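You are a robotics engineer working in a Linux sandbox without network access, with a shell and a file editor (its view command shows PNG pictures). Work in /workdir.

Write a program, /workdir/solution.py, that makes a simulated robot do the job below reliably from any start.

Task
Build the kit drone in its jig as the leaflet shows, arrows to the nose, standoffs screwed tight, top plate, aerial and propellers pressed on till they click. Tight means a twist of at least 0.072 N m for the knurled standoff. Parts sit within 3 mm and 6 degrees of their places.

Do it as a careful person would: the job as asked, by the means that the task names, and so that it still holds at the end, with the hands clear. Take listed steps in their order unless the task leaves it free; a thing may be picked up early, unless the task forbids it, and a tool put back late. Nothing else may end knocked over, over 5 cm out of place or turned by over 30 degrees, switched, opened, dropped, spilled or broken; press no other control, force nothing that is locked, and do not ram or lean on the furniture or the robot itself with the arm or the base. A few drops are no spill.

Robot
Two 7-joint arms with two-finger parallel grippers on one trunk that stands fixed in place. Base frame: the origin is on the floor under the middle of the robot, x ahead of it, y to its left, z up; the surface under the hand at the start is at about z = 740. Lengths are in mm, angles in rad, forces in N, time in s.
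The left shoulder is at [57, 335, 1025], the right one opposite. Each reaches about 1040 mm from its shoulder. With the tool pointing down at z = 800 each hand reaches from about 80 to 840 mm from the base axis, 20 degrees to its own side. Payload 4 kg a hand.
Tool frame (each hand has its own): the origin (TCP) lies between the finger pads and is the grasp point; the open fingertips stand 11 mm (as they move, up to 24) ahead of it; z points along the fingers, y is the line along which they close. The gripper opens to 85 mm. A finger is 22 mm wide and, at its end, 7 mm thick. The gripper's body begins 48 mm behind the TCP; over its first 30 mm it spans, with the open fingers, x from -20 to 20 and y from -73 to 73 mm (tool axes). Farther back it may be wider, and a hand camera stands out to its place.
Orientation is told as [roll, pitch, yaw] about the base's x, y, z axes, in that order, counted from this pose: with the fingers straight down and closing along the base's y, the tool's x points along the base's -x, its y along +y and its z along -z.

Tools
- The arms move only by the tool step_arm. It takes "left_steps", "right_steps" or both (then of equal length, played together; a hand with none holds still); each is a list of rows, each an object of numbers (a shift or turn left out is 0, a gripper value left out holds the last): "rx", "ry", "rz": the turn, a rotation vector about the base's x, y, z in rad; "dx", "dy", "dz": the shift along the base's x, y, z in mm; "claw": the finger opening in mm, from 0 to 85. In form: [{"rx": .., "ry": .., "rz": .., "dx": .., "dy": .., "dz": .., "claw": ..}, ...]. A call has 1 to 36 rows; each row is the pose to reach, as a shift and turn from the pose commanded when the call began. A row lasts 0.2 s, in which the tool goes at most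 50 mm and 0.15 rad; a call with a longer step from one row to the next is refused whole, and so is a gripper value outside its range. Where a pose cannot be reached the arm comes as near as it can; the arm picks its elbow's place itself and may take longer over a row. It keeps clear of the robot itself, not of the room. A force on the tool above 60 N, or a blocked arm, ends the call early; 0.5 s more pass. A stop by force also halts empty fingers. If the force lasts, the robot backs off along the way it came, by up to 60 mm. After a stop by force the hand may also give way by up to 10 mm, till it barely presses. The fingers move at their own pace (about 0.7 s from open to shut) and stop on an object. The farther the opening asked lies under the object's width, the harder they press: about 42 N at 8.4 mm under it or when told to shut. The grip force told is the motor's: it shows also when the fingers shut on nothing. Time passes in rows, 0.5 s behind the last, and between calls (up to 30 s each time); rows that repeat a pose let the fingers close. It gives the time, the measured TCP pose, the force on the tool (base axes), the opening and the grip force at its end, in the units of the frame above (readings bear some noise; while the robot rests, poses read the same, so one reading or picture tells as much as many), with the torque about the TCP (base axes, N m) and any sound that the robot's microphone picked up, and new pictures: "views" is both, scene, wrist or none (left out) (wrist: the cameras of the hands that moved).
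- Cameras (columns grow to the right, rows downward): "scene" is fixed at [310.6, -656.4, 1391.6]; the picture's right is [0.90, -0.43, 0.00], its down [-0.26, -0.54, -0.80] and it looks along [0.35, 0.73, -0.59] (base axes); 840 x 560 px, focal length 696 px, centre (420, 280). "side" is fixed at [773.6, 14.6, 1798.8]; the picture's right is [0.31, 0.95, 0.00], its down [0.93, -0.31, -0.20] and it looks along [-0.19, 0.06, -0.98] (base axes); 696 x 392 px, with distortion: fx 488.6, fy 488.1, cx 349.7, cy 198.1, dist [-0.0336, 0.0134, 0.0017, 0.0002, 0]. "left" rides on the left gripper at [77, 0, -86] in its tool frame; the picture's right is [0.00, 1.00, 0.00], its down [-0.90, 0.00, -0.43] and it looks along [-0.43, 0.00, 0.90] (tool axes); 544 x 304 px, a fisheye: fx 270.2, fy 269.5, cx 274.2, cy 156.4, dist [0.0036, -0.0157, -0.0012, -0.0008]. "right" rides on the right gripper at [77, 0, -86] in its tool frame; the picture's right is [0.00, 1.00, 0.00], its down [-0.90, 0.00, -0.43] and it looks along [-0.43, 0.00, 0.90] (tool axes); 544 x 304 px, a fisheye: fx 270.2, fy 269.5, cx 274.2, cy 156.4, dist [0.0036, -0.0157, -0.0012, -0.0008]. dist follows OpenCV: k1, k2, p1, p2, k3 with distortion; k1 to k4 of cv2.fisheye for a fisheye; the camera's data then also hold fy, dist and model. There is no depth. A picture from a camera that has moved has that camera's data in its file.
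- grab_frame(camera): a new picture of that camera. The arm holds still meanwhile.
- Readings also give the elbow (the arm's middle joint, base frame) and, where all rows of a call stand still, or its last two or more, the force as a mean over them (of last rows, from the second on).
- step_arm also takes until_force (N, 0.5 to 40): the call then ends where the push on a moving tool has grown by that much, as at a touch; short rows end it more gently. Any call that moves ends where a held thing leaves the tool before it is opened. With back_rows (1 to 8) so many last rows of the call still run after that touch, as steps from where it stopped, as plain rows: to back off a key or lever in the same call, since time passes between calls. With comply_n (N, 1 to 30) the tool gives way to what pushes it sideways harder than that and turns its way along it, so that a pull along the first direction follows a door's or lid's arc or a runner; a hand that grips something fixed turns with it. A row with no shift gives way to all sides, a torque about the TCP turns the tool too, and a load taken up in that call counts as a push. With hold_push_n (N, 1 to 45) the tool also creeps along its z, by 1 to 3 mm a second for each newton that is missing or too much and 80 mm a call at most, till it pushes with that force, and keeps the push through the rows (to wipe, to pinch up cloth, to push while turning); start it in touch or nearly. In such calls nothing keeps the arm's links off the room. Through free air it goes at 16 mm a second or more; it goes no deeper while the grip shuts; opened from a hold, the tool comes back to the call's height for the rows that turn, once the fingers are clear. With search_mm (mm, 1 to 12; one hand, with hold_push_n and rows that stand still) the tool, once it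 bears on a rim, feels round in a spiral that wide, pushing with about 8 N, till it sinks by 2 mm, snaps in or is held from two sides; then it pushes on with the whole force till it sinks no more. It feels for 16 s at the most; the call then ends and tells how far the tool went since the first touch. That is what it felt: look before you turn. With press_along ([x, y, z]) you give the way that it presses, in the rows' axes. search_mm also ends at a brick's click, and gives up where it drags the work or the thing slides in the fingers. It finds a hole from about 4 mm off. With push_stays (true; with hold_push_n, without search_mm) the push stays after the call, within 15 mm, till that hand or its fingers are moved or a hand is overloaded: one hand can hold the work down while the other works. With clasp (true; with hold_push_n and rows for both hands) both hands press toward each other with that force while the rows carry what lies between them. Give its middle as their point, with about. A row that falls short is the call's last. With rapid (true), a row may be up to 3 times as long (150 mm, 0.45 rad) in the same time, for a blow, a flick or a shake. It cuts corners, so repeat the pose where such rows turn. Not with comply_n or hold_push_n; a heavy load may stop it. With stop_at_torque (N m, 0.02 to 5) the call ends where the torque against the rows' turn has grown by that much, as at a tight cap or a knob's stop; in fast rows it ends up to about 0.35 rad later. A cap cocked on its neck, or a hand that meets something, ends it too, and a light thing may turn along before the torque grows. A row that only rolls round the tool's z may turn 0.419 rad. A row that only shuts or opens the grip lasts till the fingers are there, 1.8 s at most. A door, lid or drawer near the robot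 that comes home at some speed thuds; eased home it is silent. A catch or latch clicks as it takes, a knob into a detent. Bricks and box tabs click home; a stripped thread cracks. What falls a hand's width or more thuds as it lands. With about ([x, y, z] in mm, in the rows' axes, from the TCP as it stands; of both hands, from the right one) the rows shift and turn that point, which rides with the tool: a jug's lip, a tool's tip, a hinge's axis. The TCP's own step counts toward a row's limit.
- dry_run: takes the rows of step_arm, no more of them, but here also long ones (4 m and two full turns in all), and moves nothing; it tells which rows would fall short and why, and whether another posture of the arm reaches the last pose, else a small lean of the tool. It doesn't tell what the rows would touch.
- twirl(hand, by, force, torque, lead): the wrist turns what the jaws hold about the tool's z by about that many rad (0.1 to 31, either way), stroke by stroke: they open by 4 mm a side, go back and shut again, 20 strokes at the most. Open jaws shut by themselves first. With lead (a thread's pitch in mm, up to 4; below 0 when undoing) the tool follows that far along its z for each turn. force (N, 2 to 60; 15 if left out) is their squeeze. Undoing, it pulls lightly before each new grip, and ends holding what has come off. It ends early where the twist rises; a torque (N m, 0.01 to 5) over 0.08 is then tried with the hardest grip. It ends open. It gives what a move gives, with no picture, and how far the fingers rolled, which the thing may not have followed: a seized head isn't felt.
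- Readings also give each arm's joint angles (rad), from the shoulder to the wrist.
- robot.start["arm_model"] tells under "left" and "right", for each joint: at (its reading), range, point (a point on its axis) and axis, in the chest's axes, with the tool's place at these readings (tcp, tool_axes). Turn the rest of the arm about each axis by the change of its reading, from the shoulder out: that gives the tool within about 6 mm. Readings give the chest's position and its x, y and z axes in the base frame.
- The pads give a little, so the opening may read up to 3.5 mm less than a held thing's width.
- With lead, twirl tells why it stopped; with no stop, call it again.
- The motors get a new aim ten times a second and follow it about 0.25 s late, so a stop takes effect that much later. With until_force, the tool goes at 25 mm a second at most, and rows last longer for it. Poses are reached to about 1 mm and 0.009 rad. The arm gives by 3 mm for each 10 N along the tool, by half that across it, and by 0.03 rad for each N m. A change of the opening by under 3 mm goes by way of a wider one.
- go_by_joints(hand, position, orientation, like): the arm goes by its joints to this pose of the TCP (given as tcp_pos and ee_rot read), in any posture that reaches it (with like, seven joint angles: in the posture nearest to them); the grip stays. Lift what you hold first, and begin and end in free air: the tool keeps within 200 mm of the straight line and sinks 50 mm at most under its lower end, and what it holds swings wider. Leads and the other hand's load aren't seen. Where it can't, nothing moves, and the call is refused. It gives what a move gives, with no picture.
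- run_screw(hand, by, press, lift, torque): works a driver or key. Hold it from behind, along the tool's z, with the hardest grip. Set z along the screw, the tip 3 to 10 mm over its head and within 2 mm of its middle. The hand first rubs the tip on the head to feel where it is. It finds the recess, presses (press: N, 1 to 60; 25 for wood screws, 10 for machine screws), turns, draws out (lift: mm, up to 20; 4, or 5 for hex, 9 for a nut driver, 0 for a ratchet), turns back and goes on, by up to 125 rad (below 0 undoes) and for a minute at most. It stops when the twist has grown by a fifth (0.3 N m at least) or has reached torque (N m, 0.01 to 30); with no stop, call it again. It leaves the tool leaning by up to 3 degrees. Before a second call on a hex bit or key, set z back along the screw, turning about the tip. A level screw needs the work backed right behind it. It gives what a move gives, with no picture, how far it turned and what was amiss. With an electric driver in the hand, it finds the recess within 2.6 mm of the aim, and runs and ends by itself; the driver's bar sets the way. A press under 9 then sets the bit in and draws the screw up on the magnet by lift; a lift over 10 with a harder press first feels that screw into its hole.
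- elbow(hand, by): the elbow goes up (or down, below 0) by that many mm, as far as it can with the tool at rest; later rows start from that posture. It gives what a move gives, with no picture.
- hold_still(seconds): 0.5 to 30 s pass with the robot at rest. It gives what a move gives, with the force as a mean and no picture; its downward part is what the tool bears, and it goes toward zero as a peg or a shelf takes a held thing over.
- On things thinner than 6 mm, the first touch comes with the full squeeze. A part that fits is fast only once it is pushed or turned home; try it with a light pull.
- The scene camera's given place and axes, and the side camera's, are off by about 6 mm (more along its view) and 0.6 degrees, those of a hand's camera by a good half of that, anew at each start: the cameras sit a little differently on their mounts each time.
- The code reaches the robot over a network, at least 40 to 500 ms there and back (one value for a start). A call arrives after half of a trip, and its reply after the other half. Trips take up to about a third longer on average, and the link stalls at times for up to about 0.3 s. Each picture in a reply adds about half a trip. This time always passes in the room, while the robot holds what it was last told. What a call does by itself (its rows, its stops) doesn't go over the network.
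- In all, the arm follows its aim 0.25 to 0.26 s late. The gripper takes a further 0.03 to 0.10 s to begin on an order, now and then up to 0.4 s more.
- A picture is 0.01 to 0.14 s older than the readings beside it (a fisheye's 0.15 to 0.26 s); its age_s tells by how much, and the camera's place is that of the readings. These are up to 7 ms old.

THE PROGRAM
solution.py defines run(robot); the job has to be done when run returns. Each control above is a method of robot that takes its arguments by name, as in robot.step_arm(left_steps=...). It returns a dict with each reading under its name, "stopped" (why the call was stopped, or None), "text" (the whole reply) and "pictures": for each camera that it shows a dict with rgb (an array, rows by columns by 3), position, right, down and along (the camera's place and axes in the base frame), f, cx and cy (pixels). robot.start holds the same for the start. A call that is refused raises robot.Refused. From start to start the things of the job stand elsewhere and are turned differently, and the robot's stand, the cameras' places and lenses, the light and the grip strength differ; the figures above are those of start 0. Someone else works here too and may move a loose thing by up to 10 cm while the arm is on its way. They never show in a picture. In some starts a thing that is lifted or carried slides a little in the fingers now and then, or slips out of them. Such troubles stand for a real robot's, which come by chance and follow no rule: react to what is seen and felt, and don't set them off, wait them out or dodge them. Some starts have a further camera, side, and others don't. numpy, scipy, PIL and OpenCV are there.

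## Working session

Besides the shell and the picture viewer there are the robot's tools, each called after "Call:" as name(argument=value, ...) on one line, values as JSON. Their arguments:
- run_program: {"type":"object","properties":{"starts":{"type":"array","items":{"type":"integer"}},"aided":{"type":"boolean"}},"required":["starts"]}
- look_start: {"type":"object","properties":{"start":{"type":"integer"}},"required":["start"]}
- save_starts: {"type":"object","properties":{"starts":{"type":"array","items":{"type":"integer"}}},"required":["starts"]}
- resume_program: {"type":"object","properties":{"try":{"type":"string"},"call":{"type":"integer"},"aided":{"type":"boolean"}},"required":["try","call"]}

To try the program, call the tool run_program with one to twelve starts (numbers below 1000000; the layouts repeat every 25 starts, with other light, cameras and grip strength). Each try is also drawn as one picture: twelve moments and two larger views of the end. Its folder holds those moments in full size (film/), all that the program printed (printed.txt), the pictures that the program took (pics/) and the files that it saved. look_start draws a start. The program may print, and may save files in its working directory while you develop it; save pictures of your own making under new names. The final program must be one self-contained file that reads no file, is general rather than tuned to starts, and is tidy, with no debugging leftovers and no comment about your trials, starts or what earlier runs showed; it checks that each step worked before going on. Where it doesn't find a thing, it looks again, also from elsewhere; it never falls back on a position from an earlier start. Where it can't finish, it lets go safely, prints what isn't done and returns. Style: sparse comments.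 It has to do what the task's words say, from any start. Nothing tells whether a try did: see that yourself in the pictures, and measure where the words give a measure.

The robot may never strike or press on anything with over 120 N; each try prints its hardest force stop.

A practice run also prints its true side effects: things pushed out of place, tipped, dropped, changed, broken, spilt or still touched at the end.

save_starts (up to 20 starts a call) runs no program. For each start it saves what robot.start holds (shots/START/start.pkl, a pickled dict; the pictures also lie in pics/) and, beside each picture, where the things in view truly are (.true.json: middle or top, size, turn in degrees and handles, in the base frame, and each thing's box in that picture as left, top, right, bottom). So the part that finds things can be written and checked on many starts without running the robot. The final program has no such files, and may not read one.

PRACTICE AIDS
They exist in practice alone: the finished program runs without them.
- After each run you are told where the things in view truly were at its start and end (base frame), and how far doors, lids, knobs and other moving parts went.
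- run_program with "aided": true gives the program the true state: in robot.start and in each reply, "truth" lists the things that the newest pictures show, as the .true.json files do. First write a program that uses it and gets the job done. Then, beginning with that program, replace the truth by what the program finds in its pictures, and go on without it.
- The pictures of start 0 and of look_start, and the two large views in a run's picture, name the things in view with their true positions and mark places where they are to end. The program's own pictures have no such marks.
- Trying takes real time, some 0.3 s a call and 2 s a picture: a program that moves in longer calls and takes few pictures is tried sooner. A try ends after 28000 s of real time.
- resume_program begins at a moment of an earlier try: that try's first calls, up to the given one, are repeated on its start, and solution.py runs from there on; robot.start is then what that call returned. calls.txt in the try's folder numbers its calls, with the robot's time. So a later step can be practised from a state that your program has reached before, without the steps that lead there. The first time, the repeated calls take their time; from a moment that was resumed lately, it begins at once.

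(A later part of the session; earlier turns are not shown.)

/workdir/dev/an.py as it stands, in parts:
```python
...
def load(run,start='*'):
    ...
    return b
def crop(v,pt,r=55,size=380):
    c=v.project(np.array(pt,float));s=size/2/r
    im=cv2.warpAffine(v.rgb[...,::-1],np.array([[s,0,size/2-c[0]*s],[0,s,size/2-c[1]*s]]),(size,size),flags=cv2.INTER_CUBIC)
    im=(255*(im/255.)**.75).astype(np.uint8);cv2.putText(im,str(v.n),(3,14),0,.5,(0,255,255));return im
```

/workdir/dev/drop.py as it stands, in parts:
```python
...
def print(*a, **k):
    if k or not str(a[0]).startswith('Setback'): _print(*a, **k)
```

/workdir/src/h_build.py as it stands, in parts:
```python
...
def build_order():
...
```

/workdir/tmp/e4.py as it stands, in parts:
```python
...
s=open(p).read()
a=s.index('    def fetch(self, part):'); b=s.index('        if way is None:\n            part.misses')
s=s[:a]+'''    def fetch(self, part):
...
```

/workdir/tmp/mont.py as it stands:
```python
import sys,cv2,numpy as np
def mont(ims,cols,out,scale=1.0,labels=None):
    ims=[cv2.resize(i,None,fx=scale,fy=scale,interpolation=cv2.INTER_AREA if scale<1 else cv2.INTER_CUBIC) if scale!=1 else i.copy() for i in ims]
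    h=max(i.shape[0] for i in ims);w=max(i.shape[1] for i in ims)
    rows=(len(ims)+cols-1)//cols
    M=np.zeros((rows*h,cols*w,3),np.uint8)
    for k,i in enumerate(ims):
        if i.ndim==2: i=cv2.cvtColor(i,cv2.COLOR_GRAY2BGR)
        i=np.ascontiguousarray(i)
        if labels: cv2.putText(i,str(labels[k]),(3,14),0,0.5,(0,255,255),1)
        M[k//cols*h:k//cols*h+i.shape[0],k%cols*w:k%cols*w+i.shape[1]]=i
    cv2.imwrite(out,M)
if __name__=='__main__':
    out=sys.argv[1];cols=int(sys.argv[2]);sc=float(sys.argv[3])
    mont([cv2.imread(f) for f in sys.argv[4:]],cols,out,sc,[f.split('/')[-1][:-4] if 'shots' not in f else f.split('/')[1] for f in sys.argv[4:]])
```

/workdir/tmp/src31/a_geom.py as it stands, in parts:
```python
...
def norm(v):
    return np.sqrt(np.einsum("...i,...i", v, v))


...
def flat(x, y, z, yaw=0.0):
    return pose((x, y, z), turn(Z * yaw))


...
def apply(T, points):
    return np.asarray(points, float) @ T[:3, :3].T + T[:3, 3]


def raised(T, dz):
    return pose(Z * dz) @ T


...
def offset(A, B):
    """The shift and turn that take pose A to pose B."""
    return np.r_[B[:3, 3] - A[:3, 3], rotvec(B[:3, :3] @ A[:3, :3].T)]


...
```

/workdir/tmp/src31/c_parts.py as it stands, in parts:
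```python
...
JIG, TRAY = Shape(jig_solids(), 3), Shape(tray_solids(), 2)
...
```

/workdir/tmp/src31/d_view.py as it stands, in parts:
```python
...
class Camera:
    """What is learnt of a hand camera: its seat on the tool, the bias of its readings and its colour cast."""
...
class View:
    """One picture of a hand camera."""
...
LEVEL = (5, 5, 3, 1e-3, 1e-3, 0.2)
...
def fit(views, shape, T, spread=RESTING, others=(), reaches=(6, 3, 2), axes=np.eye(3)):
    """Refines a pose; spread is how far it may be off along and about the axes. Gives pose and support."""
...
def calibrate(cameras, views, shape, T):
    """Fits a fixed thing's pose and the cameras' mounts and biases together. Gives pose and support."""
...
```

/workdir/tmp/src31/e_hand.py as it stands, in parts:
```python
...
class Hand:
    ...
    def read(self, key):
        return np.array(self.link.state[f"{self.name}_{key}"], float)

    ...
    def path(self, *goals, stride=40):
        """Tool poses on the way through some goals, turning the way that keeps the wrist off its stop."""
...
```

Call:
run_program(starts=[600,604,606,608,611,612,614,616,617,618,619,621])

```text
start 600: the program ran to its end; ended at 1538 s after 764 calls; force stops 0; side effects: none; picture: runs/031_start600/film.png
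truly, at the start (base frame, mm): bottom plate middle [782.0, 226.0, 751.0], turned 4.0 degrees; motor arm middle [525.0, 272.0, 756.0], turned -100.0 degrees; motor arm middle [454.0, 158.0, 756.0], turned -103.0 degrees; motor arm middle [624.0, 298.0, 756.0], turned 152.0 degrees; motor arm middle [721.0, 422.0, 756.0], turned 74.0 degrees; motor board middle [603.0, 207.0, 744.0], turned 59.0 degrees; flight controller middle [337.0, 306.0, 744.0], turned 11.0 degrees; flight camera middle [665.0, 219.0, 749.0], turned 116.0 degrees; knurled standoff middle [710.0, -337.0, 756.0], turned -71.0 degrees; knurled standoff middle [709.0, -63.0, 756.0], turned -155.0 degrees; knurled standoff middle [456.0, -140.0, 756.0], turned 129.0 degrees; knurled standoff middle [818.0, -129.0, 756.0], turned -159.0 degrees; top plate middle [776.0, -20.0, 756.0], turned 0.0 degrees; plug-in aerial middle [771.0, -165.0, 784.0], turned -90.0 degrees; push-on propeller middle [565.0, -170.0, 761.0], turned -90.0 degrees; push-on propeller middle [527.0, -170.0, 761.0], turned -90.0 degrees
truly, at the end (base frame, mm): bottom plate middle [614.0, 70.0, 761.0], turned -90.0 degrees; motor arm middle [552.0, 123.0, 769.0], turned 126.0 degrees; motor arm middle [553.0, 18.0, 769.0], turned -125.0 degrees; motor arm middle [668.0, 17.0, 769.0], turned -56.0 degrees; motor arm middle [668.0, 123.0, 769.0], turned 55.0 degrees; motor board middle [610.0, 70.0, 757.0], turned -90.0 degrees; flight controller middle [611.0, 70.0, 765.0], turned -90.0 degrees; flight camera middle [550.0, 71.0, 763.0], turned -90.0 degrees; knurled standoff middle [645.0, 89.0, 774.0], turned -55.0 degrees; knurled standoff middle [576.0, 51.0, 774.0], turned -161.0 degrees; knurled standoff middle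 [577.0, 89.0, 774.0], turned 125.0 degrees; knurled standoff middle [644.0, 51.0, 774.0], turned -151.0 degrees; top plate middle [603.0, 70.0, 789.0], turned -90.0 degrees; plug-in aerial middle [675.0, 70.0, 793.0], turned -65.0 degrees; push-on propeller middle [532.0, 151.0, 781.0], turned -55.0 degrees; push-on propeller middle [533.0, -11.0, 781.0], turned -124.0 degrees
Setback: the standoff has moved.
The drone is built: 6 clicks heard, standoffs tightened to 0.11 N m or more.

start 604: the program ran to its end; ended at 2051 s after 793 calls; force stops 0; side effects: none; picture: runs/031_start604/film.png
truly, at the start (base frame, mm): bottom plate middle [815.0, 175.0, 751.0], turned 9.0 degrees; motor arm middle [562.0, -123.0, 756.0], turned 8.0 degrees; motor arm middle [632.0, 283.0, 756.0], turned 74.0 degrees; motor arm middle [647.0, 181.0, 756.0], turned 169.0 degrees; motor arm middle [432.0, 73.0, 756.0], turned -67.0 degrees; motor board middle [512.0, 9.0, 744.0], turned -46.0 degrees; flight controller middle [696.0, 266.0, 744.0], turned 101.0 degrees; flight camera middle [533.0, 109.0, 749.0], turned 159.0 degrees; knurled standoff middle [474.0, -81.0, 756.0], turned -155.0 degrees; knurled standoff middle [699.0, -118.0, 756.0], turned -47.0 degrees; knurled standoff middle [544.0, 62.0, 756.0], turned -171.0 degrees; knurled standoff middle [507.0, -224.0, 756.0], turned -126.0 degrees; top plate middle [823.0, -68.0, 756.0], turned -2.0 degrees; plug-in aerial middle [821.0, -215.0, 784.0], turned -90.0 degrees; push-on propeller middle [615.0, -220.0, 761.0], turned -90.0 degrees; push-on propeller middle [577.0, -220.0, 761.0], turned -90.0 degrees
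truly, at the end (base frame, mm): bottom plate middle [664.0, 20.0, 761.0], turned -90.0 degrees; motor arm middle [719.0, -33.0, 769.0], turned -55.0 degrees; motor arm middle [719.0, 73.0, 769.0], turned 54.0 degrees; motor arm middle [604.0, 74.0, 769.0], turned 124.0 degrees; motor arm middle [603.0, -32.0, 769.0], turned -125.0 degrees; motor board middle [661.0, 20.0, 757.0], turned -90.0 degrees; flight controller middle [661.0, 20.0, 765.0], turned -90.0 degrees; flight camera middle [601.0, 20.0, 763.0], turned -90.0 degrees; knurled standoff middle [695.0, 1.0, 774.0], turned -156.0 degrees; knurled standoff middle [627.0, 40.0, 774.0], turned -67.0 degrees; knurled standoff middle [627.0, 2.0, 774.0], turned -172.0 degrees; knurled standoff middle [695.0, 39.0, 774.0], turned -129.0 degrees; top plate middle [653.0, 20.0, 789.0], turned -90.0 degrees; plug-in aerial middle [725.0, 20.0, 793.0], turned -77.0 degrees; push-on propeller middle [585.0, 103.0, 781.0], turned -56.0 degrees; push-on propeller middle [584.0, -61.0, 781.0], turned -125.0 degrees
Setback: the fingers did not close well on the top plate.
The drone is built: 6 clicks heard, standoffs tightened to 0.085 N m or more.

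start 606: the program ran to its end; ended at 1659 s after 752 calls; force stops 0; side effects: none; picture: runs/031_start606/film.png
truly, at the start (base frame, mm): bottom plate middle [731.0, 161.0, 751.0], turned 0.0 degrees; motor arm middle [599.0, 199.0, 756.0], turned -8.0 degrees; motor arm middle [386.0, 175.0, 756.0], turned -93.0 degrees; motor arm middle [535.0, 386.0, 756.0], turned 152.0 degrees; motor arm middle [556.0, 283.0, 756.0], turned -159.0 degrees; motor board middle [631.0, 372.0, 744.0], turned -48.0 degrees; flight controller middle [380.0, 324.0, 744.0], turned 40.0 degrees; flight camera middle [738.0, 318.0, 749.0], turned 141.0 degrees; knurled standoff middle [366.0, 51.0, 756.0], turned -88.0 degrees; knurled standoff middle [649.0, -321.0, 756.0], turned 176.0 degrees; knurled standoff middle [662.0, -70.0, 756.0], turned -96.0 degrees; knurled standoff middle [417.0, -140.0, 756.0], turned 153.0 degrees; top plate middle [726.0, -20.0, 756.0], turned 0.0 degrees; plug-in aerial middle [721.0, -165.0, 784.0], turned -90.0 degrees; push-on propeller middle [515.0, -170.0, 761.0], turned -90.0 degrees; push-on propeller middle [477.0, -170.0, 761.0], turned -90.0 degrees
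truly, at the end (base frame, mm): bottom plate middle [564.0, 70.0, 761.0], turned -90.0 degrees; motor arm middle [504.0, 122.0, 769.0], turned 124.0 degrees; motor arm middle [504.0, 17.0, 769.0], turned -125.0 degrees; motor arm middle [619.0, 17.0, 769.0], turned -54.0 degrees; motor arm middle [618.0, 123.0, 769.0], turned 55.0 degrees; motor board middle [561.0, 70.0, 757.0], turned -90.0 degrees; flight controller middle [561.0, 70.0, 765.0], turned -90.0 degrees; flight camera middle [500.0, 70.0, 763.0], turned -90.0 degrees; knurled standoff middle [527.0, 51.0, 774.0], turned -95.0 degrees; knurled standoff middle [595.0, 89.0, 774.0], turned -146.0 degrees; knurled standoff middle [527.0, 89.0, 774.0], turned -103.0 degrees; knurled standoff middle [595.0, 51.0, 774.0], turned 154.0 degrees; top plate middle [553.0, 70.0, 789.0], turned -90.0 degrees; plug-in aerial middle [625.0, 70.0, 793.0], turned -67.0 degrees; push-on propeller middle [484.0, 151.0, 781.0], turned -55.0 degrees; push-on propeller middle [484.0, -12.0, 781.0], turned -124.0 degrees
The drone is built: 6 clicks heard, standoffs tightened to 0.11 N m or more.

start 608: the program ran to its end; ended at 2288 s after 917 calls; force stops 0; side effects: none; picture: runs/031_start608/film.png
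truly, at the start (base frame, mm): bottom plate middle [781.0, 11.0, 751.0], turned 0.0 degrees; motor arm middle [453.0, 52.0, 756.0], turned 75.0 degrees; motor arm middle [512.0, 211.0, 756.0], turned -172.0 degrees; motor arm middle [753.0, 149.0, 756.0], turned -58.0 degrees; motor arm middle [613.0, 160.0, 756.0], turned -78.0 degrees; motor board middle [777.0, 295.0, 744.0], turned 48.0 degrees; flight controller middle [677.0, 320.0, 744.0], turned 107.0 degrees; flight camera middle [610.0, 73.0, 749.0], turned -85.0 degrees; knurled standoff middle [663.0, -221.0, 756.0], turned -80.0 degrees; knurled standoff middle [460.0, -102.0, 756.0], turned -117.0 degrees; knurled standoff middle [745.0, -424.0, 756.0], turned -137.0 degrees; knurled standoff middle [390.0, -280.0, 756.0], turned 161.0 degrees; top plate middle [771.0, -171.0, 756.0], turned 2.0 degrees; plug-in aerial middle [771.0, -315.0, 784.0], turned -90.0 degrees; push-on propeller middle [565.0, -320.0, 761.0], turned -90.0 degrees; push-on propeller middle [527.0, -320.0, 761.0], turned -90.0 degrees
truly, at the end (base frame, mm): bottom plate middle [614.0, -80.0, 761.0], turned -90.0 degrees; motor arm middle [554.0, -27.0, 769.0], turned 125.0 degrees; motor arm middle [669.0, -28.0, 769.0], turned 54.0 degrees; motor arm middle [669.0, -133.0, 769.0], turned -55.0 degrees; motor arm middle [554.0, -133.0, 769.0], turned -125.0 degrees; motor board middle [611.0, -80.0, 757.0], turned -90.0 degrees; flight controller middle [611.0, -80.0, 765.0], turned -90.0 degrees; flight camera middle [551.0, -80.0, 763.0], turned -90.0 degrees; knurled standoff middle [577.0, -61.0, 774.0], turned -92.0 degrees; knurled standoff middle [577.0, -99.0, 774.0], turned -132.0 degrees; knurled standoff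 middle [645.0, -61.0, 774.0], turned -123.0 degrees; knurled standoff middle [645.0, -99.0, 774.0], turned 155.0 degrees; top plate middle [603.0, -80.0, 789.0], turned -90.0 degrees; plug-in aerial middle [675.0, -80.0, 793.0], turned -68.0 degrees; push-on propeller middle [534.0, 1.0, 781.0], turned -56.0 degrees; push-on propeller middle [533.0, -161.0, 781.0], turned -125.0 degrees
Setback: the right hand did not get through (stopped in row 11 (right hand): the held thing left the tool; the commanded pose is now the measured one).
Setback: the standoff was not where it had been.
Setback: the motor board has slid in the fingers.
Setback: the fingers did not close well on the motor board.
Setback: the motor board was not where it had been.
The drone is built: 6 clicks heard, standoffs tightened to 0.11 N m or more.

start 611: the program ran to its end; ended at 1756 s after 779 calls; force stops 0; side effects: none; picture: runs/031_start611/film.png
truly, at the start (base frame, mm): bottom plate middle [730.0, 117.0, 751.0], turned 4.0 degrees; motor arm middle [335.0, 191.0, 756.0], turned 131.0 degrees; motor arm middle [408.0, -45.0, 756.0], turned 122.0 degrees; motor arm middle [634.0, 200.0, 756.0], turned -103.0 degrees; motor arm middle [720.0, 422.0, 756.0], turned -162.0 degrees; motor board middle [422.0, 193.0, 744.0], turned 92.0 degrees; flight controller middle [464.0, 366.0, 744.0], turned -125.0 degrees; flight camera middle [690.0, 312.0, 749.0], turned -158.0 degrees; knurled standoff middle [585.0, -114.0, 756.0], turned 135.0 degrees; knurled standoff middle [689.0, 10.0, 756.0], turned -153.0 degrees; knurled standoff middle [344.0, -219.0, 756.0], turned -53.0 degrees; knurled standoff middle [699.0, -164.0, 756.0], turned 92.0 degrees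; top plate middle [719.0, -75.0, 756.0], turned 4.0 degrees; plug-in aerial middle [721.0, -215.0, 784.0], turned -90.0 degrees; push-on propeller middle [515.0, -220.0, 761.0], turned -90.0 degrees; push-on propeller middle [477.0, -220.0, 761.0], turned -90.0 degrees
truly, at the end (base frame, mm): bottom plate middle [564.0, 20.0, 761.0], turned -90.0 degrees; motor arm middle [620.0, -32.0, 769.0], turned -54.0 degrees; motor arm middle [505.0, -33.0, 769.0], turned -124.0 degrees; motor arm middle [504.0, 73.0, 769.0], turned 125.0 degrees; motor arm middle [619.0, 74.0, 769.0], turned 57.0 degrees; motor board middle [561.0, 21.0, 757.0], turned -90.0 degrees; flight controller middle [561.0, 20.0, 765.0], turned -90.0 degrees; flight camera middle [501.0, 20.0, 763.0], turned -90.0 degrees; knurled standoff middle [528.0, 1.0, 774.0], turned 129.0 degrees; knurled standoff middle [527.0, 39.0, 774.0], turned -152.0 degrees; knurled standoff middle [595.0, 40.0, 774.0], turned 9.0 degrees; knurled standoff middle [596.0, 2.0, 774.0], turned 85.0 degrees; top plate middle [553.0, 20.0, 789.0], turned -90.0 degrees; plug-in aerial middle [626.0, 21.0, 793.0], turned -60.0 degrees; push-on propeller middle [484.0, 102.0, 781.0], turned -55.0 degrees; push-on propeller middle [485.0, -62.0, 781.0], turned -125.0 degrees
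Setback: the fingers did not close well on the flight controller.
Setback: the flight controller was not where it had been.
The drone is built: 6 clicks heard, standoffs tightened to 0.11 N m or more.

start 612: the program ran to its end; ended at 2027 s after 797 calls; force stops 0; side effects: none; picture: runs/031_start612/film.png
truly, at the start (base frame, mm): bottom plate middle [717.0, 122.0, 751.0], turned 9.0 degrees; motor arm middle [610.0, 382.0, 756.0], turned 35.0 degrees; motor arm middle [692.0, 281.0, 756.0], turned -178.0 degrees; motor arm middle [382.0, 168.0, 756.0], turned -120.0 degrees; motor arm middle [398.0, 52.0, 756.0], turned 52.0 degrees; motor board middle [568.0, 170.0, 744.0], turned 161.0 degrees; flight controller middle [812.0, 276.0, 744.0], turned -36.0 degrees; flight camera middle [740.0, 353.0, 749.0], turned -121.0 degrees; knurled standoff middle [769.0, -284.0, 756.0], turned 158.0 degrees; knurled standoff middle [368.0, -38.0, 756.0], turned 165.0 degrees; knurled standoff middle [597.0, -314.0, 756.0], turned -115.0 degrees; knurled standoff middle [631.0, -119.0, 756.0], turned 143.0 degrees; top plate middle [726.0, -70.0, 756.0], turned 0.0 degrees; plug-in aerial middle [721.0, -215.0, 784.0], turned -90.0 degrees; push-on propeller middle [515.0, -220.0, 761.0], turned -90.0 degrees; push-on propeller middle [477.0, -220.0, 761.0], turned -90.0 degrees
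truly, at the end (base frame, mm): bottom plate middle [564.0, 20.0, 761.0], turned -90.0 degrees; motor arm middle [619.0, -32.0, 769.0], turned -54.0 degrees; motor arm middle [618.0, 73.0, 769.0], turned 55.0 degrees; motor arm middle [503.0, 73.0, 769.0], turned 124.0 degrees; motor arm middle [503.0, -32.0, 769.0], turned -126.0 degrees; motor board middle [561.0, 20.0, 757.0], turned -90.0 degrees; flight controller middle [561.0, 20.0, 765.0], turned -90.0 degrees; flight camera middle [501.0, 20.0, 763.0], turned -90.0 degrees; knurled standoff middle [595.0, 39.0, 774.0], turned 177.0 degrees; knurled standoff middle [527.0, 39.0, 774.0], turned 161.0 degrees; knurled standoff middle [595.0, 1.0, 774.0], turned -140.0 degrees; knurled standoff middle [527.0, 1.0, 774.0], turned 142.0 degrees; top plate middle [553.0, 20.0, 789.0], turned -90.0 degrees; plug-in aerial middle [625.0, 20.0, 793.0], turned -65.0 degrees; push-on propeller middle [484.0, 101.0, 781.0], turned -55.0 degrees; push-on propeller middle [482.0, -60.0, 781.0], turned -125.0 degrees
Setback: the orange arm has slid in the fingers.
The drone is built: 6 clicks heard, standoffs tightened to 0.11 N m or more.

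start 614: the program ran to its end; ended at 1963 s after 742 calls; force stops 0; side effects: none; picture: runs/031_start614/film.png
truly, at the start (base frame, mm): bottom plate middle [726.0, 136.0, 751.0], turned -3.0 degrees; motor arm middle [314.0, 74.0, 756.0], turned -32.0 degrees; motor arm middle [558.0, 180.0, 756.0], turned 60.0 degrees; motor arm middle [737.0, 400.0, 756.0], turned -44.0 degrees; motor arm middle [597.0, 306.0, 756.0], turned 164.0 degrees; motor board middle [424.0, 273.0, 744.0], turned 72.0 degrees; flight controller middle [458.0, 378.0, 744.0], turned 4.0 degrees; flight camera middle [900.0, 262.0, 749.0], turned 59.0 degrees; knurled standoff middle [623.0, -238.0, 762.0], turned -116.0 degrees; knurled standoff middle [460.0, -325.0, 756.0], turned -120.0 degrees; knurled standoff middle [405.0, -29.0, 756.0], turned -92.0 degrees; knurled standoff middle [799.0, -313.0, 756.0], turned 79.0 degrees; top plate middle [733.0, -63.0, 756.0], turned 3.0 degrees; plug-in aerial middle [721.0, -215.0, 784.0], turned -90.0 degrees; push-on propeller middle [515.0, -220.0, 761.0], turned -90.0 degrees; push-on propeller middle [477.0, -220.0, 761.0], turned -90.0 degrees
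truly, at the end (base frame, mm): bottom plate middle [564.0, 20.0, 761.0], turned -90.0 degrees; motor arm middle [503.0, 72.0, 769.0], turned 127.0 degrees; motor arm middle [503.0, -33.0, 769.0], turned -125.0 degrees; motor arm middle [619.0, -32.0, 769.0], turned -54.0 degrees; motor arm middle [618.0, 74.0, 769.0], turned 57.0 degrees; motor board middle [561.0, 21.0, 757.0], turned -90.0 degrees; flight controller middle [561.0, 21.0, 765.0], turned -90.0 degrees; flight camera middle [501.0, 20.0, 763.0], turned -90.0 degrees; knurled standoff middle [527.0, 39.0, 774.0], turned -74.0 degrees; knurled standoff middle [595.0, 1.0, 774.0], turned -107.0 degrees; knurled standoff middle [527.0, 1.0, 774.0], turned -100.0 degrees; knurled standoff middle [595.0, 39.0, 774.0], turned 94.0 degrees; top plate middle [553.0, 20.0, 789.0], turned -90.0 degrees; plug-in aerial middle [625.0, 21.0, 793.0], turned -66.0 degrees; push-on propeller middle [482.0, 100.0, 781.0], turned -55.0 degrees; push-on propeller middle [483.0, -61.0, 781.0], turned -125.0 degrees
The drone is built: 6 clicks heard, standoffs tightened to 0.11 N m or more.

start 616: the program ran to its end; ended at 1718 s after 780 calls; force stops 0; side effects: none; picture: runs/031_start616/film.png
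truly, at the start (base frame, mm): bottom plate middle [787.0, 63.0, 751.0], turned 6.0 degrees; motor arm middle [549.0, 282.0, 756.0], turned 9.0 degrees; motor arm middle [364.0, 32.0, 756.0], turned -101.0 degrees; motor arm middle [490.0, 189.0, 756.0], turned -110.0 degrees; motor arm middle [434.0, -76.0, 756.0], turned -34.0 degrees; motor board middle [838.0, 226.0, 744.0], turned -35.0 degrees; flight controller middle [523.0, 76.0, 744.0], turned 37.0 degrees; flight camera middle [644.0, 100.0, 749.0], turned -70.0 degrees; knurled standoff middle [368.0, -168.0, 756.0], turned 110.0 degrees; knurled standoff middle [763.0, -76.0, 756.0], turned 46.0 degrees; knurled standoff middle [618.0, -220.0, 756.0], turned -172.0 degrees; knurled standoff middle [724.0, -239.0, 756.0], turned 101.0 degrees; top plate middle [776.0, -170.0, 756.0], turned 0.0 degrees; plug-in aerial middle [771.0, -315.0, 784.0], turned -90.0 degrees; push-on propeller middle [565.0, -320.0, 761.0], turned -90.0 degrees; push-on propeller middle [497.0, -325.0, 745.0], turned -86.0 degrees
truly, at the end (base frame, mm): bottom plate middle [614.0, -80.0, 761.0], turned -90.0 degrees; motor arm middle [669.0, -132.0, 769.0], turned -56.0 degrees; motor arm middle [669.0, -27.0, 769.0], turned 55.0 degrees; motor arm middle [554.0, -27.0, 769.0], turned 125.0 degrees; motor arm middle [554.0, -132.0, 769.0], turned -125.0 degrees; motor board middle [611.0, -80.0, 757.0], turned -90.0 degrees; flight controller middle [611.0, -80.0, 765.0], turned -90.0 degrees; flight camera middle [551.0, -79.0, 763.0], turned -90.0 degrees; knurled standoff middle [645.0, -61.0, 774.0], turned 101.0 degrees; knurled standoff middle [577.0, -60.0, 774.0], turned 23.0 degrees; knurled standoff middle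 [577.0, -98.0, 774.0], turned 179.0 degrees; knurled standoff middle [645.0, -99.0, 774.0], turned 90.0 degrees; top plate middle [603.0, -80.0, 789.0], turned -90.0 degrees; plug-in aerial middle [675.0, -80.0, 793.0], turned -66.0 degrees; push-on propeller middle [534.0, 2.0, 781.0], turned -55.0 degrees; push-on propeller middle [534.0, -161.0, 781.0], turned -125.0 degrees
Setback: the fingers did not close well on the blue propeller.
The drone is built: 6 clicks heard, standoffs tightened to 0.11 N m or more.

start 617: the program ran to its end; ended at 1884 s after 807 calls; force stops 0; side effects: none; picture: runs/031_start617/film.png
truly, at the start (base frame, mm): bottom plate middle [758.0, -21.0, 751.0], turned -174.0 degrees; motor arm middle [398.0, -260.0, 756.0], turned 11.0 degrees; motor arm middle [429.0, -125.0, 756.0], turned 109.0 degrees; motor arm middle [599.0, 195.0, 756.0], turned -11.0 degrees; motor arm middle [375.0, -2.0, 756.0], turned -7.0 degrees; motor board middle [565.0, 86.0, 744.0], turned 11.0 degrees; flight controller middle [506.0, 13.0, 744.0], turned -18.0 degrees; flight camera middle [819.0, 158.0, 749.0], turned 94.0 degrees; knurled standoff middle [764.0, -447.0, 756.0], turned -75.0 degrees; knurled standoff middle [820.0, -355.0, 756.0], turned 163.0 degrees; knurled standoff middle [695.0, -275.0, 756.0], turned -44.0 degrees; knurled standoff middle [879.0, -371.0, 756.0], turned -71.0 degrees; top plate middle [777.0, -223.0, 756.0], turned -5.0 degrees; plug-in aerial middle [771.0, -365.0, 784.0], turned -90.0 degrees; push-on propeller middle [565.0, -370.0, 761.0], turned -90.0 degrees; push-on propeller middle [527.0, -370.0, 761.0], turned -90.0 degrees
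truly, at the end (base frame, mm): bottom plate middle [614.0, -130.0, 761.0], turned -90.0 degrees; motor arm middle [553.0, -77.0, 769.0], turned 126.0 degrees; motor arm middle [554.0, -182.0, 769.0], turned -125.0 degrees; motor arm middle [669.0, -182.0, 769.0], turned -54.0 degrees; motor arm middle [669.0, -76.0, 769.0], turned 55.0 degrees; motor board middle [611.0, -129.0, 757.0], turned -90.0 degrees; flight controller middle [611.0, -130.0, 765.0], turned -90.0 degrees; flight camera middle [551.0, -130.0, 763.0], turned -90.0 degrees; knurled standoff middle [645.0, -149.0, 774.0], turned -58.0 degrees; knurled standoff middle [577.0, -111.0, 774.0], turned 176.0 degrees; knurled standoff middle [577.0, -149.0, 774.0], turned -45.0 degrees; knurled standoff middle [645.0, -111.0, 774.0], turned -170.0 degrees; top plate middle [603.0, -130.0, 789.0], turned -90.0 degrees; plug-in aerial middle [675.0, -129.0, 793.0], turned -71.0 degrees; push-on propeller middle [533.0, -49.0, 781.0], turned -56.0 degrees; push-on propeller middle [534.0, -211.0, 781.0], turned -125.0 degrees
Setback: the motor board has moved.
Setback: the motor board was not where it had been.
The drone is built: 6 clicks heard, standoffs tightened to 0.11 N m or more.

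start 618: the program ran to its end; ended at 1761 s after 787 calls; force stops 0; side effects: none; picture: runs/031_start618/film.png
truly, at the start (base frame, mm): bottom plate middle [772.0, 149.0, 751.0], turned 7.0 degrees; motor arm middle [357.0, 102.0, 756.0], turned 106.0 degrees; motor arm middle [612.0, -150.0, 756.0], turned -175.0 degrees; motor arm middle [639.0, 206.0, 756.0], turned 125.0 degrees; motor arm middle [526.0, 129.0, 756.0], turned -16.0 degrees; motor board middle [433.0, 85.0, 744.0], turned 124.0 degrees; flight controller middle [828.0, 268.0, 744.0], turned -154.0 degrees; flight camera middle [565.0, 317.0, 749.0], turned 174.0 degrees; knurled standoff middle [478.0, -15.0, 756.0], turned -70.0 degrees; knurled standoff middle [485.0, -110.0, 756.0], turned -27.0 degrees; knurled standoff middle [767.0, -201.0, 756.0], turned 109.0 degrees; knurled standoff middle [465.0, -288.0, 756.0], turned -7.0 degrees; top plate middle [782.0, -115.0, 756.0], turned 2.0 degrees; plug-in aerial middle [771.0, -265.0, 784.0], turned -90.0 degrees; push-on propeller middle [565.0, -270.0, 761.0], turned -90.0 degrees; push-on propeller middle [527.0, -270.0, 761.0], turned -90.0 degrees
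truly, at the end (base frame, mm): bottom plate middle [614.0, -30.0, 761.0], turned -90.0 degrees; motor arm middle [668.0, -82.0, 769.0], turned -54.0 degrees; motor arm middle [669.0, 22.0, 769.0], turned 53.0 degrees; motor arm middle [553.0, 22.0, 769.0], turned 126.0 degrees; motor arm middle [553.0, -82.0, 769.0], turned -126.0 degrees; motor board middle [610.0, -30.0, 757.0], turned -90.0 degrees; flight controller middle [610.0, -30.0, 765.0], turned -90.0 degrees; flight camera middle [551.0, -30.0, 763.0], turned -91.0 degrees; knurled standoff middle [577.0, -49.0, 774.0], turned -107.0 degrees; knurled standoff middle [577.0, -11.0, 774.0], turned -33.0 degrees; knurled standoff middle [645.0, -49.0, 774.0], turned 100.0 degrees; knurled standoff middle [645.0, -11.0, 774.0], turned 8.0 degrees; top plate middle [603.0, -30.0, 789.0], turned -90.0 degrees; plug-in aerial middle [675.0, -30.0, 794.0], turned -74.0 degrees; push-on propeller middle [533.0, 51.0, 781.0], turned -56.0 degrees; push-on propeller middle [532.0, -111.0, 781.0], turned -125.0 degrees
Setback: the camera did not come up.
The drone is built: 6 clicks heard, standoffs tightened to 0.11 N m or more.

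start 619: the program ran to its end; ended at 1916 s after 919 calls; force stops 0; side effects: none; picture: runs/031_start619/film.png
truly, at the start (base frame, mm): bottom plate middle [731.0, 161.0, 751.0], turned 0.0 degrees; motor arm middle [410.0, 24.0, 756.0], turned -98.0 degrees; motor arm middle [313.0, 126.0, 756.0], turned -94.0 degrees; motor arm middle [723.0, 419.0, 756.0], turned 178.0 degrees; motor arm middle [529.0, 332.0, 756.0], turned 176.0 degrees; motor board middle [539.0, 243.0, 744.0], turned 87.0 degrees; flight controller middle [653.0, 338.0, 744.0], turned -24.0 degrees; flight camera middle [795.0, 349.0, 749.0], turned 148.0 degrees; knurled standoff middle [368.0, 103.0, 756.0], turned 49.0 degrees; knurled standoff middle [685.0, -241.0, 756.0], turned 16.0 degrees; knurled standoff middle [405.0, -62.0, 756.0], turned -73.0 degrees; knurled standoff middle [416.0, -115.0, 756.0], turned 120.0 degrees; top plate middle [724.0, -12.0, 756.0], turned 2.0 degrees; plug-in aerial middle [721.0, -165.0, 784.0], turned -90.0 degrees; push-on propeller middle [516.0, -170.0, 761.0], turned -88.0 degrees; push-on propeller middle [477.0, -170.0, 761.0], turned -90.0 degrees
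truly, at the end (base frame, mm): bottom plate middle [564.0, 70.0, 761.0], turned -90.0 degrees; motor arm middle [503.0, 122.0, 769.0], turned 125.0 degrees; motor arm middle [504.0, 17.0, 769.0], turned -124.0 degrees; motor arm middle [619.0, 17.0, 769.0], turned -56.0 degrees; motor arm middle [619.0, 123.0, 769.0], turned 55.0 degrees; motor board middle [561.0, 70.0, 757.0], turned -89.0 degrees; flight controller middle [561.0, 70.0, 765.0], turned -89.0 degrees; flight camera middle [501.0, 70.0, 763.0], turned -90.0 degrees; knurled standoff middle [527.0, 89.0, 774.0], turned 43.0 degrees; knurled standoff middle [595.0, 89.0, 774.0], turned 33.0 degrees; knurled standoff middle [527.0, 51.0, 774.0], turned -70.0 degrees; knurled standoff middle [595.0, 51.0, 774.0], turned 133.0 degrees; top plate middle [553.0, 70.0, 789.0], turned -90.0 degrees; plug-in aerial middle [625.0, 71.0, 793.0], turned -70.0 degrees; push-on propeller middle [483.0, 150.0, 781.0], turned -55.0 degrees; push-on propeller middle [484.0, -12.0, 781.0], turned -125.0 degrees
Setback: the orange arm has moved.
Setback: the orange arm did not come up.
Setback: the fingers did not close well on the blue propeller.
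Setback: the fingers did not close well on the blue propeller.
Setback: the fingers did not close well on the blue propeller.
The drone is built: 6 clicks heard, standoffs tightened to 0.11 N m or more.

start 621: the program ran to its end; ended at 1974 s after 766 calls; force stops 0; side effects: none; picture: runs/031_start621/film.png
truly, at the start (base frame, mm): bottom plate middle [723.0, 88.0, 751.0], turned -1.0 degrees; motor arm middle [335.0, 48.0, 756.0], turned 174.0 degrees; motor arm middle [487.0, 124.0, 756.0], turned 13.0 degrees; motor arm middle [606.0, 166.0, 756.0], turned 29.0 degrees; motor arm middle [709.0, 301.0, 756.0], turned -27.0 degrees; motor board middle [425.0, 212.0, 744.0], turned 65.0 degrees; flight controller middle [401.0, -46.0, 744.0], turned -140.0 degrees; flight camera middle [575.0, 319.0, 749.0], turned 67.0 degrees; knurled standoff middle [714.0, -375.0, 756.0], turned -2.0 degrees; knurled standoff middle [422.0, -183.0, 756.0], turned -33.0 degrees; knurled standoff middle [370.0, -250.0, 756.0], turned -65.0 degrees; knurled standoff middle [672.0, -207.0, 756.0], turned -14.0 degrees; top plate middle [726.0, -120.0, 756.0], turned 0.0 degrees; plug-in aerial middle [721.0, -265.0, 784.0], turned -90.0 degrees; push-on propeller middle [515.0, -270.0, 761.0], turned -90.0 degrees; push-on propeller middle [477.0, -270.0, 761.0], turned -90.0 degrees
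truly, at the end (base frame, mm): bottom plate middle [564.0, -30.0, 761.0], turned -90.0 degrees; motor arm middle [620.0, -82.0, 769.0], turned -54.0 degrees; motor arm middle [504.0, -83.0, 769.0], turned -124.0 degrees; motor arm middle [504.0, 23.0, 769.0], turned 124.0 degrees; motor arm middle [619.0, 23.0, 769.0], turned 54.0 degrees; motor board middle [562.0, -30.0, 757.0], turned -90.0 degrees; flight controller middle [562.0, -30.0, 765.0], turned -90.0 degrees; flight camera middle [501.0, -30.0, 763.0], turned -90.0 degrees; knurled standoff middle [595.0, -11.0, 774.0], turned 15.0 degrees; knurled standoff middle [527.0, -49.0, 774.0], turned -44.0 degrees; knurled standoff middle [595.0, -49.0, 774.0], turned -90.0 degrees; knurled standoff middle [527.0, -11.0, 774.0], turned 6.0 degrees; top plate middle [553.0, -30.0, 789.0], turned -90.0 degrees; plug-in aerial middle [625.0, -30.0, 793.0], turned -70.0 degrees; push-on propeller middle [485.0, 52.0, 781.0], turned -55.0 degrees; push-on propeller middle [485.0, -112.0, 781.0], turned -124.0 degrees
The drone is built: 6 clicks heard, standoffs tightened to 0.11 N m or more.
```

```bash
cd /workdir; ls runs/031_start600 ; ls runs/031_start600/pics | tail -6; ls runs/031_start600/pics | wc -l; cat runs/031_start600/pics/$(ls runs/031_start600/pics | grep json | tail -1); ls runs/031_start600/film; cat tmp/p1.py
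```

```text
calls.txt
film
film.png
pics
printed.txt
solution.py
815_left.json
815_left.png
818_left.json
818_left.png
821_left.json
821_left.png
360
{"position": [530.9, 65.0, 1004.9], "right": [-0.0575, 0.9983, 0.0007], "down": [0.9017, 0.0516, 0.4292], "along": [0.4284, 0.0254, -0.9032], "f": 270.2, "cx": 274.2, "cy": 156.4, "fy": 269.5, "dist": [0.0036, -0.0157, -0.0012, -0.0008], "model": "fisheye", "age_s": 0.173}00_0s.png
01_50s.png
02_91s.png
03_168s.png
04_262s.png
05_366s.png
06_515s.png
07_715s.png
08_933s.png
09_1159s.png
10_1355s.png
11_1538s.png
exec(open('dev/an.py').read())
run=int(sys.argv[1])
for d in sorted(glob.glob(f'runs/{run:03d}_start*')):
    s=int(d.split('start')[1]);b=bench(run,s,17);V=list(load(run,s).values())[-2:]
    seats=build_order();out=[]
    top=fit(V,TOP.shape,b.jig@seats[12].place,RESTING,(),(4,2,2))[0]@inverse(seats[12].place)
    for st in seats[14:]:
        G=b.jig@st.place;T,sc=fit(V,st.kind.shape,raised(G,.5),RESTING,[(st.base.kind.shape,b.jig@st.base.place)],(6,3,2))
        out.append(f"{apply(inverse(G),T[:3,3])[1]:5.1f}/{apply(inverse(top@st.place),T[:3,3])[1]:5.1f}")
    print(s,(offset(b.jig,top)*DEG)[[0,1,5]],*out)
```

```bash
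cd /workdir && cat > dev/ends.py <<'EOF'
exec(open('dev/an.py').read())
import json
run=int(sys.argv[1]);ims=[];names=[]
for d in sorted(glob.glob(f'runs/{run:03d}_start*')):
    fs=sorted(glob.glob(d+'/pics/*.json'),key=lambda f:int(os.path.basename(f).split('_')[0]))
    hand=fs[-1].split('_')[-1][:-5];fs=[f for f in fs if f.endswith(hand+'.json')];cam=Camera()
    def view(f):
        p=json.load(open(f));p['rgb']=cv2.imread(f[:-4]+'png')[...,::-1];return View(p,cam,85)
    V0=[view(f) for f in fs[1:15]];V=[view(f) for f in fs[-2:]]
    c=np.mean([apply(v.tool,(25,0,dd)) for v,dd in zip(V0[7:],(150,70,100,70,150,70,150))],0)
    jig=flat(11+50*round((c[0]-11)/50),20+50*round((c[1]-20)/50),750,np.pi)
    jig,sup=calibrate([cam],V0,JIG,jig)
    seats=build_order();th=[(s.kind.shape,jig@s.place) for s in seats];out=[]
    jig=fit(V,JIG,jig,LEVEL,th,(3,2,2))[0];th=[(s.kind.shape,jig@s.place) for s in seats]
    for i in (12,14,15,16,17):
        st=seats[i];G=jig@st.place;T,sc=fit(V,st.kind.shape,raised(G,.3),LEVEL,th[:i]+th[i+1:],(6,3,2))
        o=offset(G,T)*DEG;out.append(f"{norm(o[:2]):.1f}/{o[2]:4.1f}/{o[5]:4.1f}({sc:.2f})")
    print(d[-3:],f'{sup:.2f}',*out)
    ims.append(crop(V[-1],jig[:3,3]+Z*30,150,400));names.append(d[-3:])
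mont(ims,4,'tmp/a.png',1,names)
EOF
sed -i 's/^def crop(v,pt,r=55,size=380):/def crop(v,pt,r=55,size=380):\n    v.n=getattr(v,"n","")/' dev/an.py; python3 dev/ends.py 31
```

```text
600 0.82 0.6/ 0.6/ 0.0(0.68) 1.6/-0.4/ 0.1(0.77) 1.7/ 0.4/-0.6(0.72) 0.8/ 0.6/ 0.1(0.81) 0.5/ 0.6/ 0.1(0.86)
604 0.79 0.2/ 0.5/-0.4(0.68) 2.1/ 1.5/-0.3(0.82) 0.6/ 0.3/ 0.1(0.77) 0.3/-0.1/ 0.2(0.80) 1.7/ 0.5/-0.1(0.74)
606 0.81 0.2/ 0.6/-0.4(0.72) 1.2/ 1.1/ 0.1(0.83) 1.5/ 0.6/ 0.0(0.73) 0.6/ 0.3/ 0.4(0.82) 0.5/ 0.3/-0.0(0.81)
608 0.80 0.4/ 0.6/ 0.0(0.66) 0.5/ 1.1/-0.1(0.66) 0.6/ 0.2/ 0.1(0.78) 0.5/ 0.2/ 0.0(0.84) 1.4/ 0.6/-0.3(0.74)
611 0.81 0.5/ 0.7/ 0.2(0.70) 0.5/ 0.9/ 0.8(0.86) 1.9/ 2.0/ 0.1(0.73) 1.7/ 1.3/ 0.1(0.84) 1.6/ 1.0/-0.1(0.86)
612 0.80 0.4/ 0.4/ 0.3(0.63) 0.1/ 0.4/ 0.2(0.74) 1.0/-0.4/-0.6(0.73) 1.6/-0.3/-0.0(0.79) 0.4/ 0.3/ 0.4(0.81)
614 0.79 0.3/ 0.4/ 0.1(0.64) 1.8/ 0.9/ 0.3(0.76) 1.1/ 0.3/-0.1(0.81) 0.8/-0.1/ 0.1(0.80) 2.3/ 0.4/ 0.0(0.79)
616 0.78 0.2/ 0.6/ 0.1(0.66) 0.9/ 1.1/ 0.1(0.73) 0.6/ 0.4/-0.5(0.70) 0.2/ 0.2/-0.2(0.78) 0.3/ 0.5/ 0.1(0.73)
617 0.78 0.8/-0.1/ 0.4(0.65) 1.5/-0.6/-0.4(0.67) 1.4/ 0.6/-0.3(0.77) 0.5/-0.6/-0.3(0.75) 2.1/-0.7/-0.2(0.79)
618 0.79 0.3/ 0.5/-0.1(0.67) 1.2/ 1.0/-0.1(0.69) 0.4/ 0.7/-0.3(0.75) 1.4/ 0.6/-0.2(0.81) 1.9/-0.4/-0.0(0.74)
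619 0.80 0.4/ 0.2/ 0.4(0.65) 1.0/-0.0/ 0.0(0.82) 0.9/ 0.9/-0.2(0.75) 1.2/ 0.5/-0.2(0.74) 0.2/ 0.7/ 0.2(0.84)
621 0.77 0.4/ 0.5/-0.2(0.64) 2.0/ 1.3/ 0.0(0.74) 1.8/ 0.2/-0.0(0.74) 1.3/ 0.1/ 0.1(0.74) 0.7/-0.7/-0.6(0.78)
```

View /workdir/tmp/a.png

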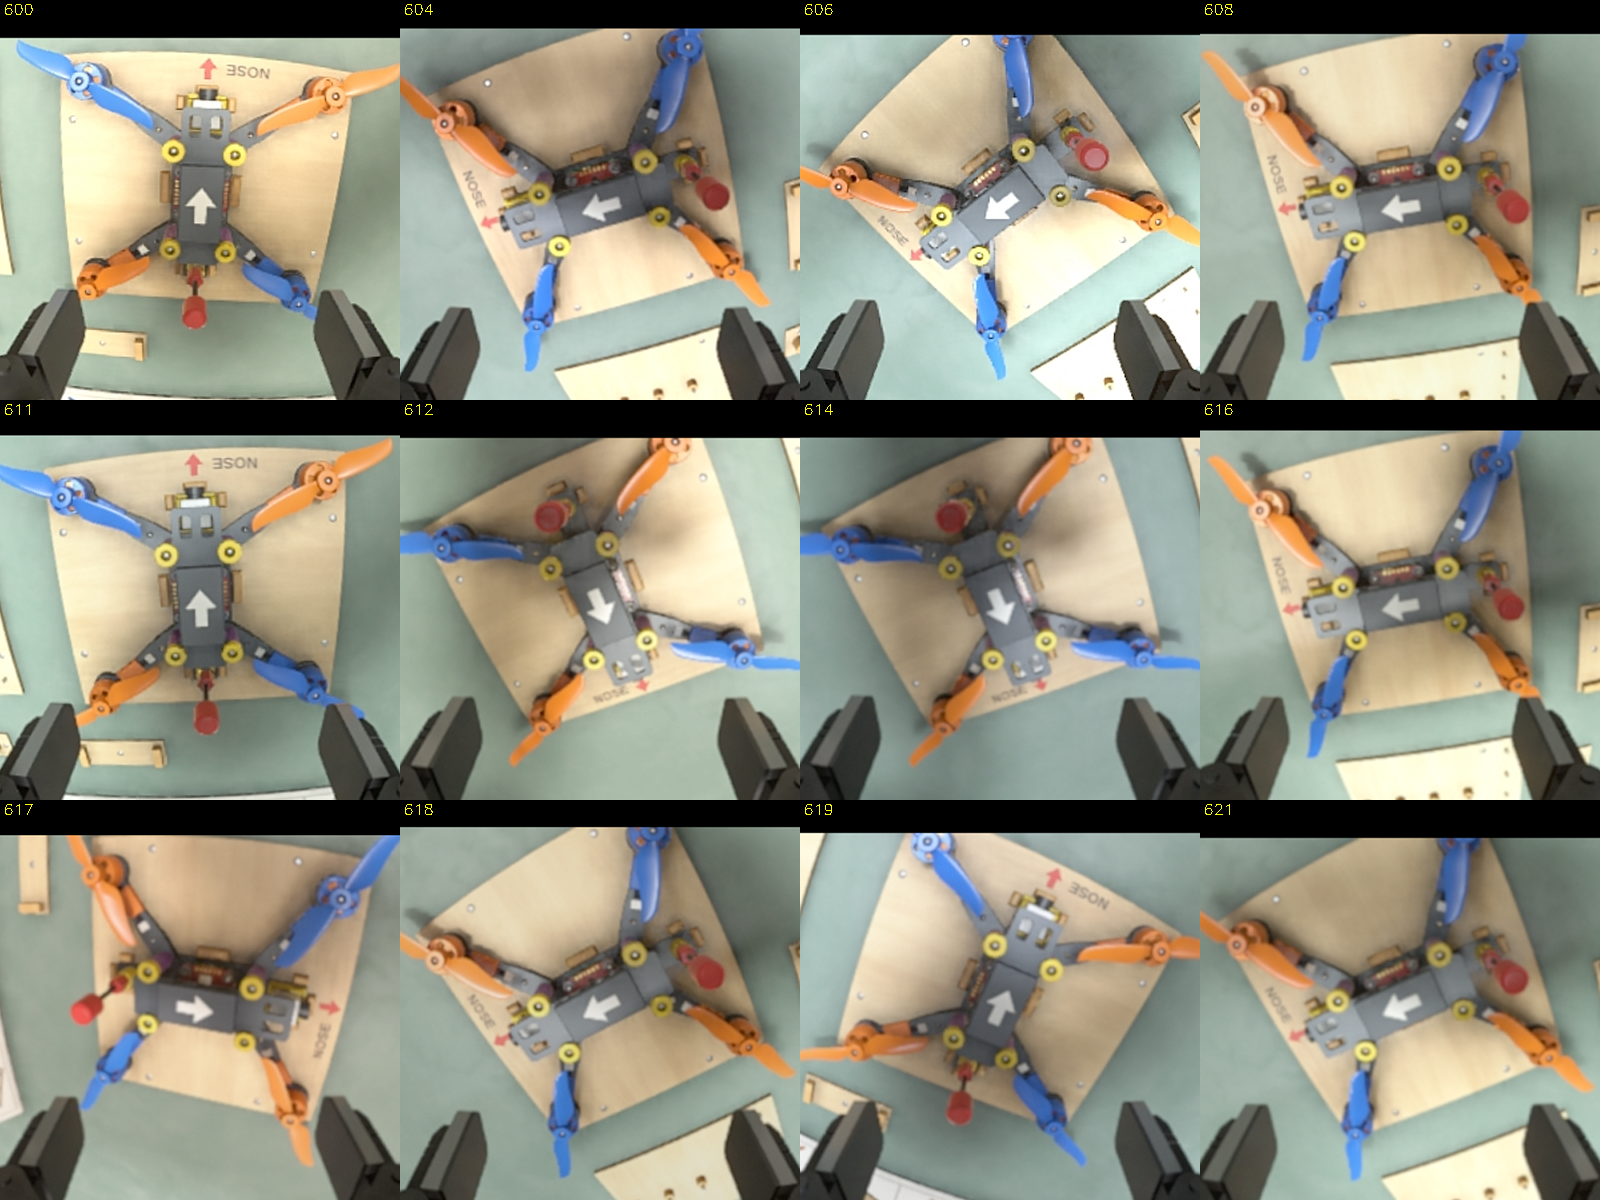

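```bash
cd /workdir && cat > tmp/t8.py <<'EOF'
exec(open('dev/an.py').read())
import json
d='runs/031_start619'
fs=sorted(glob.glob(d+'/pics/*.png'),key=lambda f:int(os.path.basename(f).split('_')[0]))
P=[json.load(open(f[:-3]+'json'))['position'] for f in fs]
low=[i for i in range(len(fs)-75,len(fs)) if P[i][2]<875]
mont([cv2.imread(fs[i])[40:,110:440] for i in low][-8:],4,'tmp/a.png',1.1,[os.path.basename(fs[i]) for i in low][-8:])
ims=[];names=[];seen=set()
for d in sorted(glob.glob('runs/03[1]_start*')+glob.glob('runs/02[79]_start*'),reverse=True):
    s=int(d.split('start')[1])%25
    if s in seen: continue
    seen.add(s);im=cv2.imread(d+'/film/00_0s.png');h,w=im.shape[:2]
    ims.append(cv2.resize(im[int(.17*h):int(.95*h),int(.6*w):],(200,260),interpolation=cv2.INTER_AREA));names.append(s)
mont(ims,9,'tmp/b.png',1,names);print(len(ims))
EOF
python3 tmp/t8.py
```

```text
25
```

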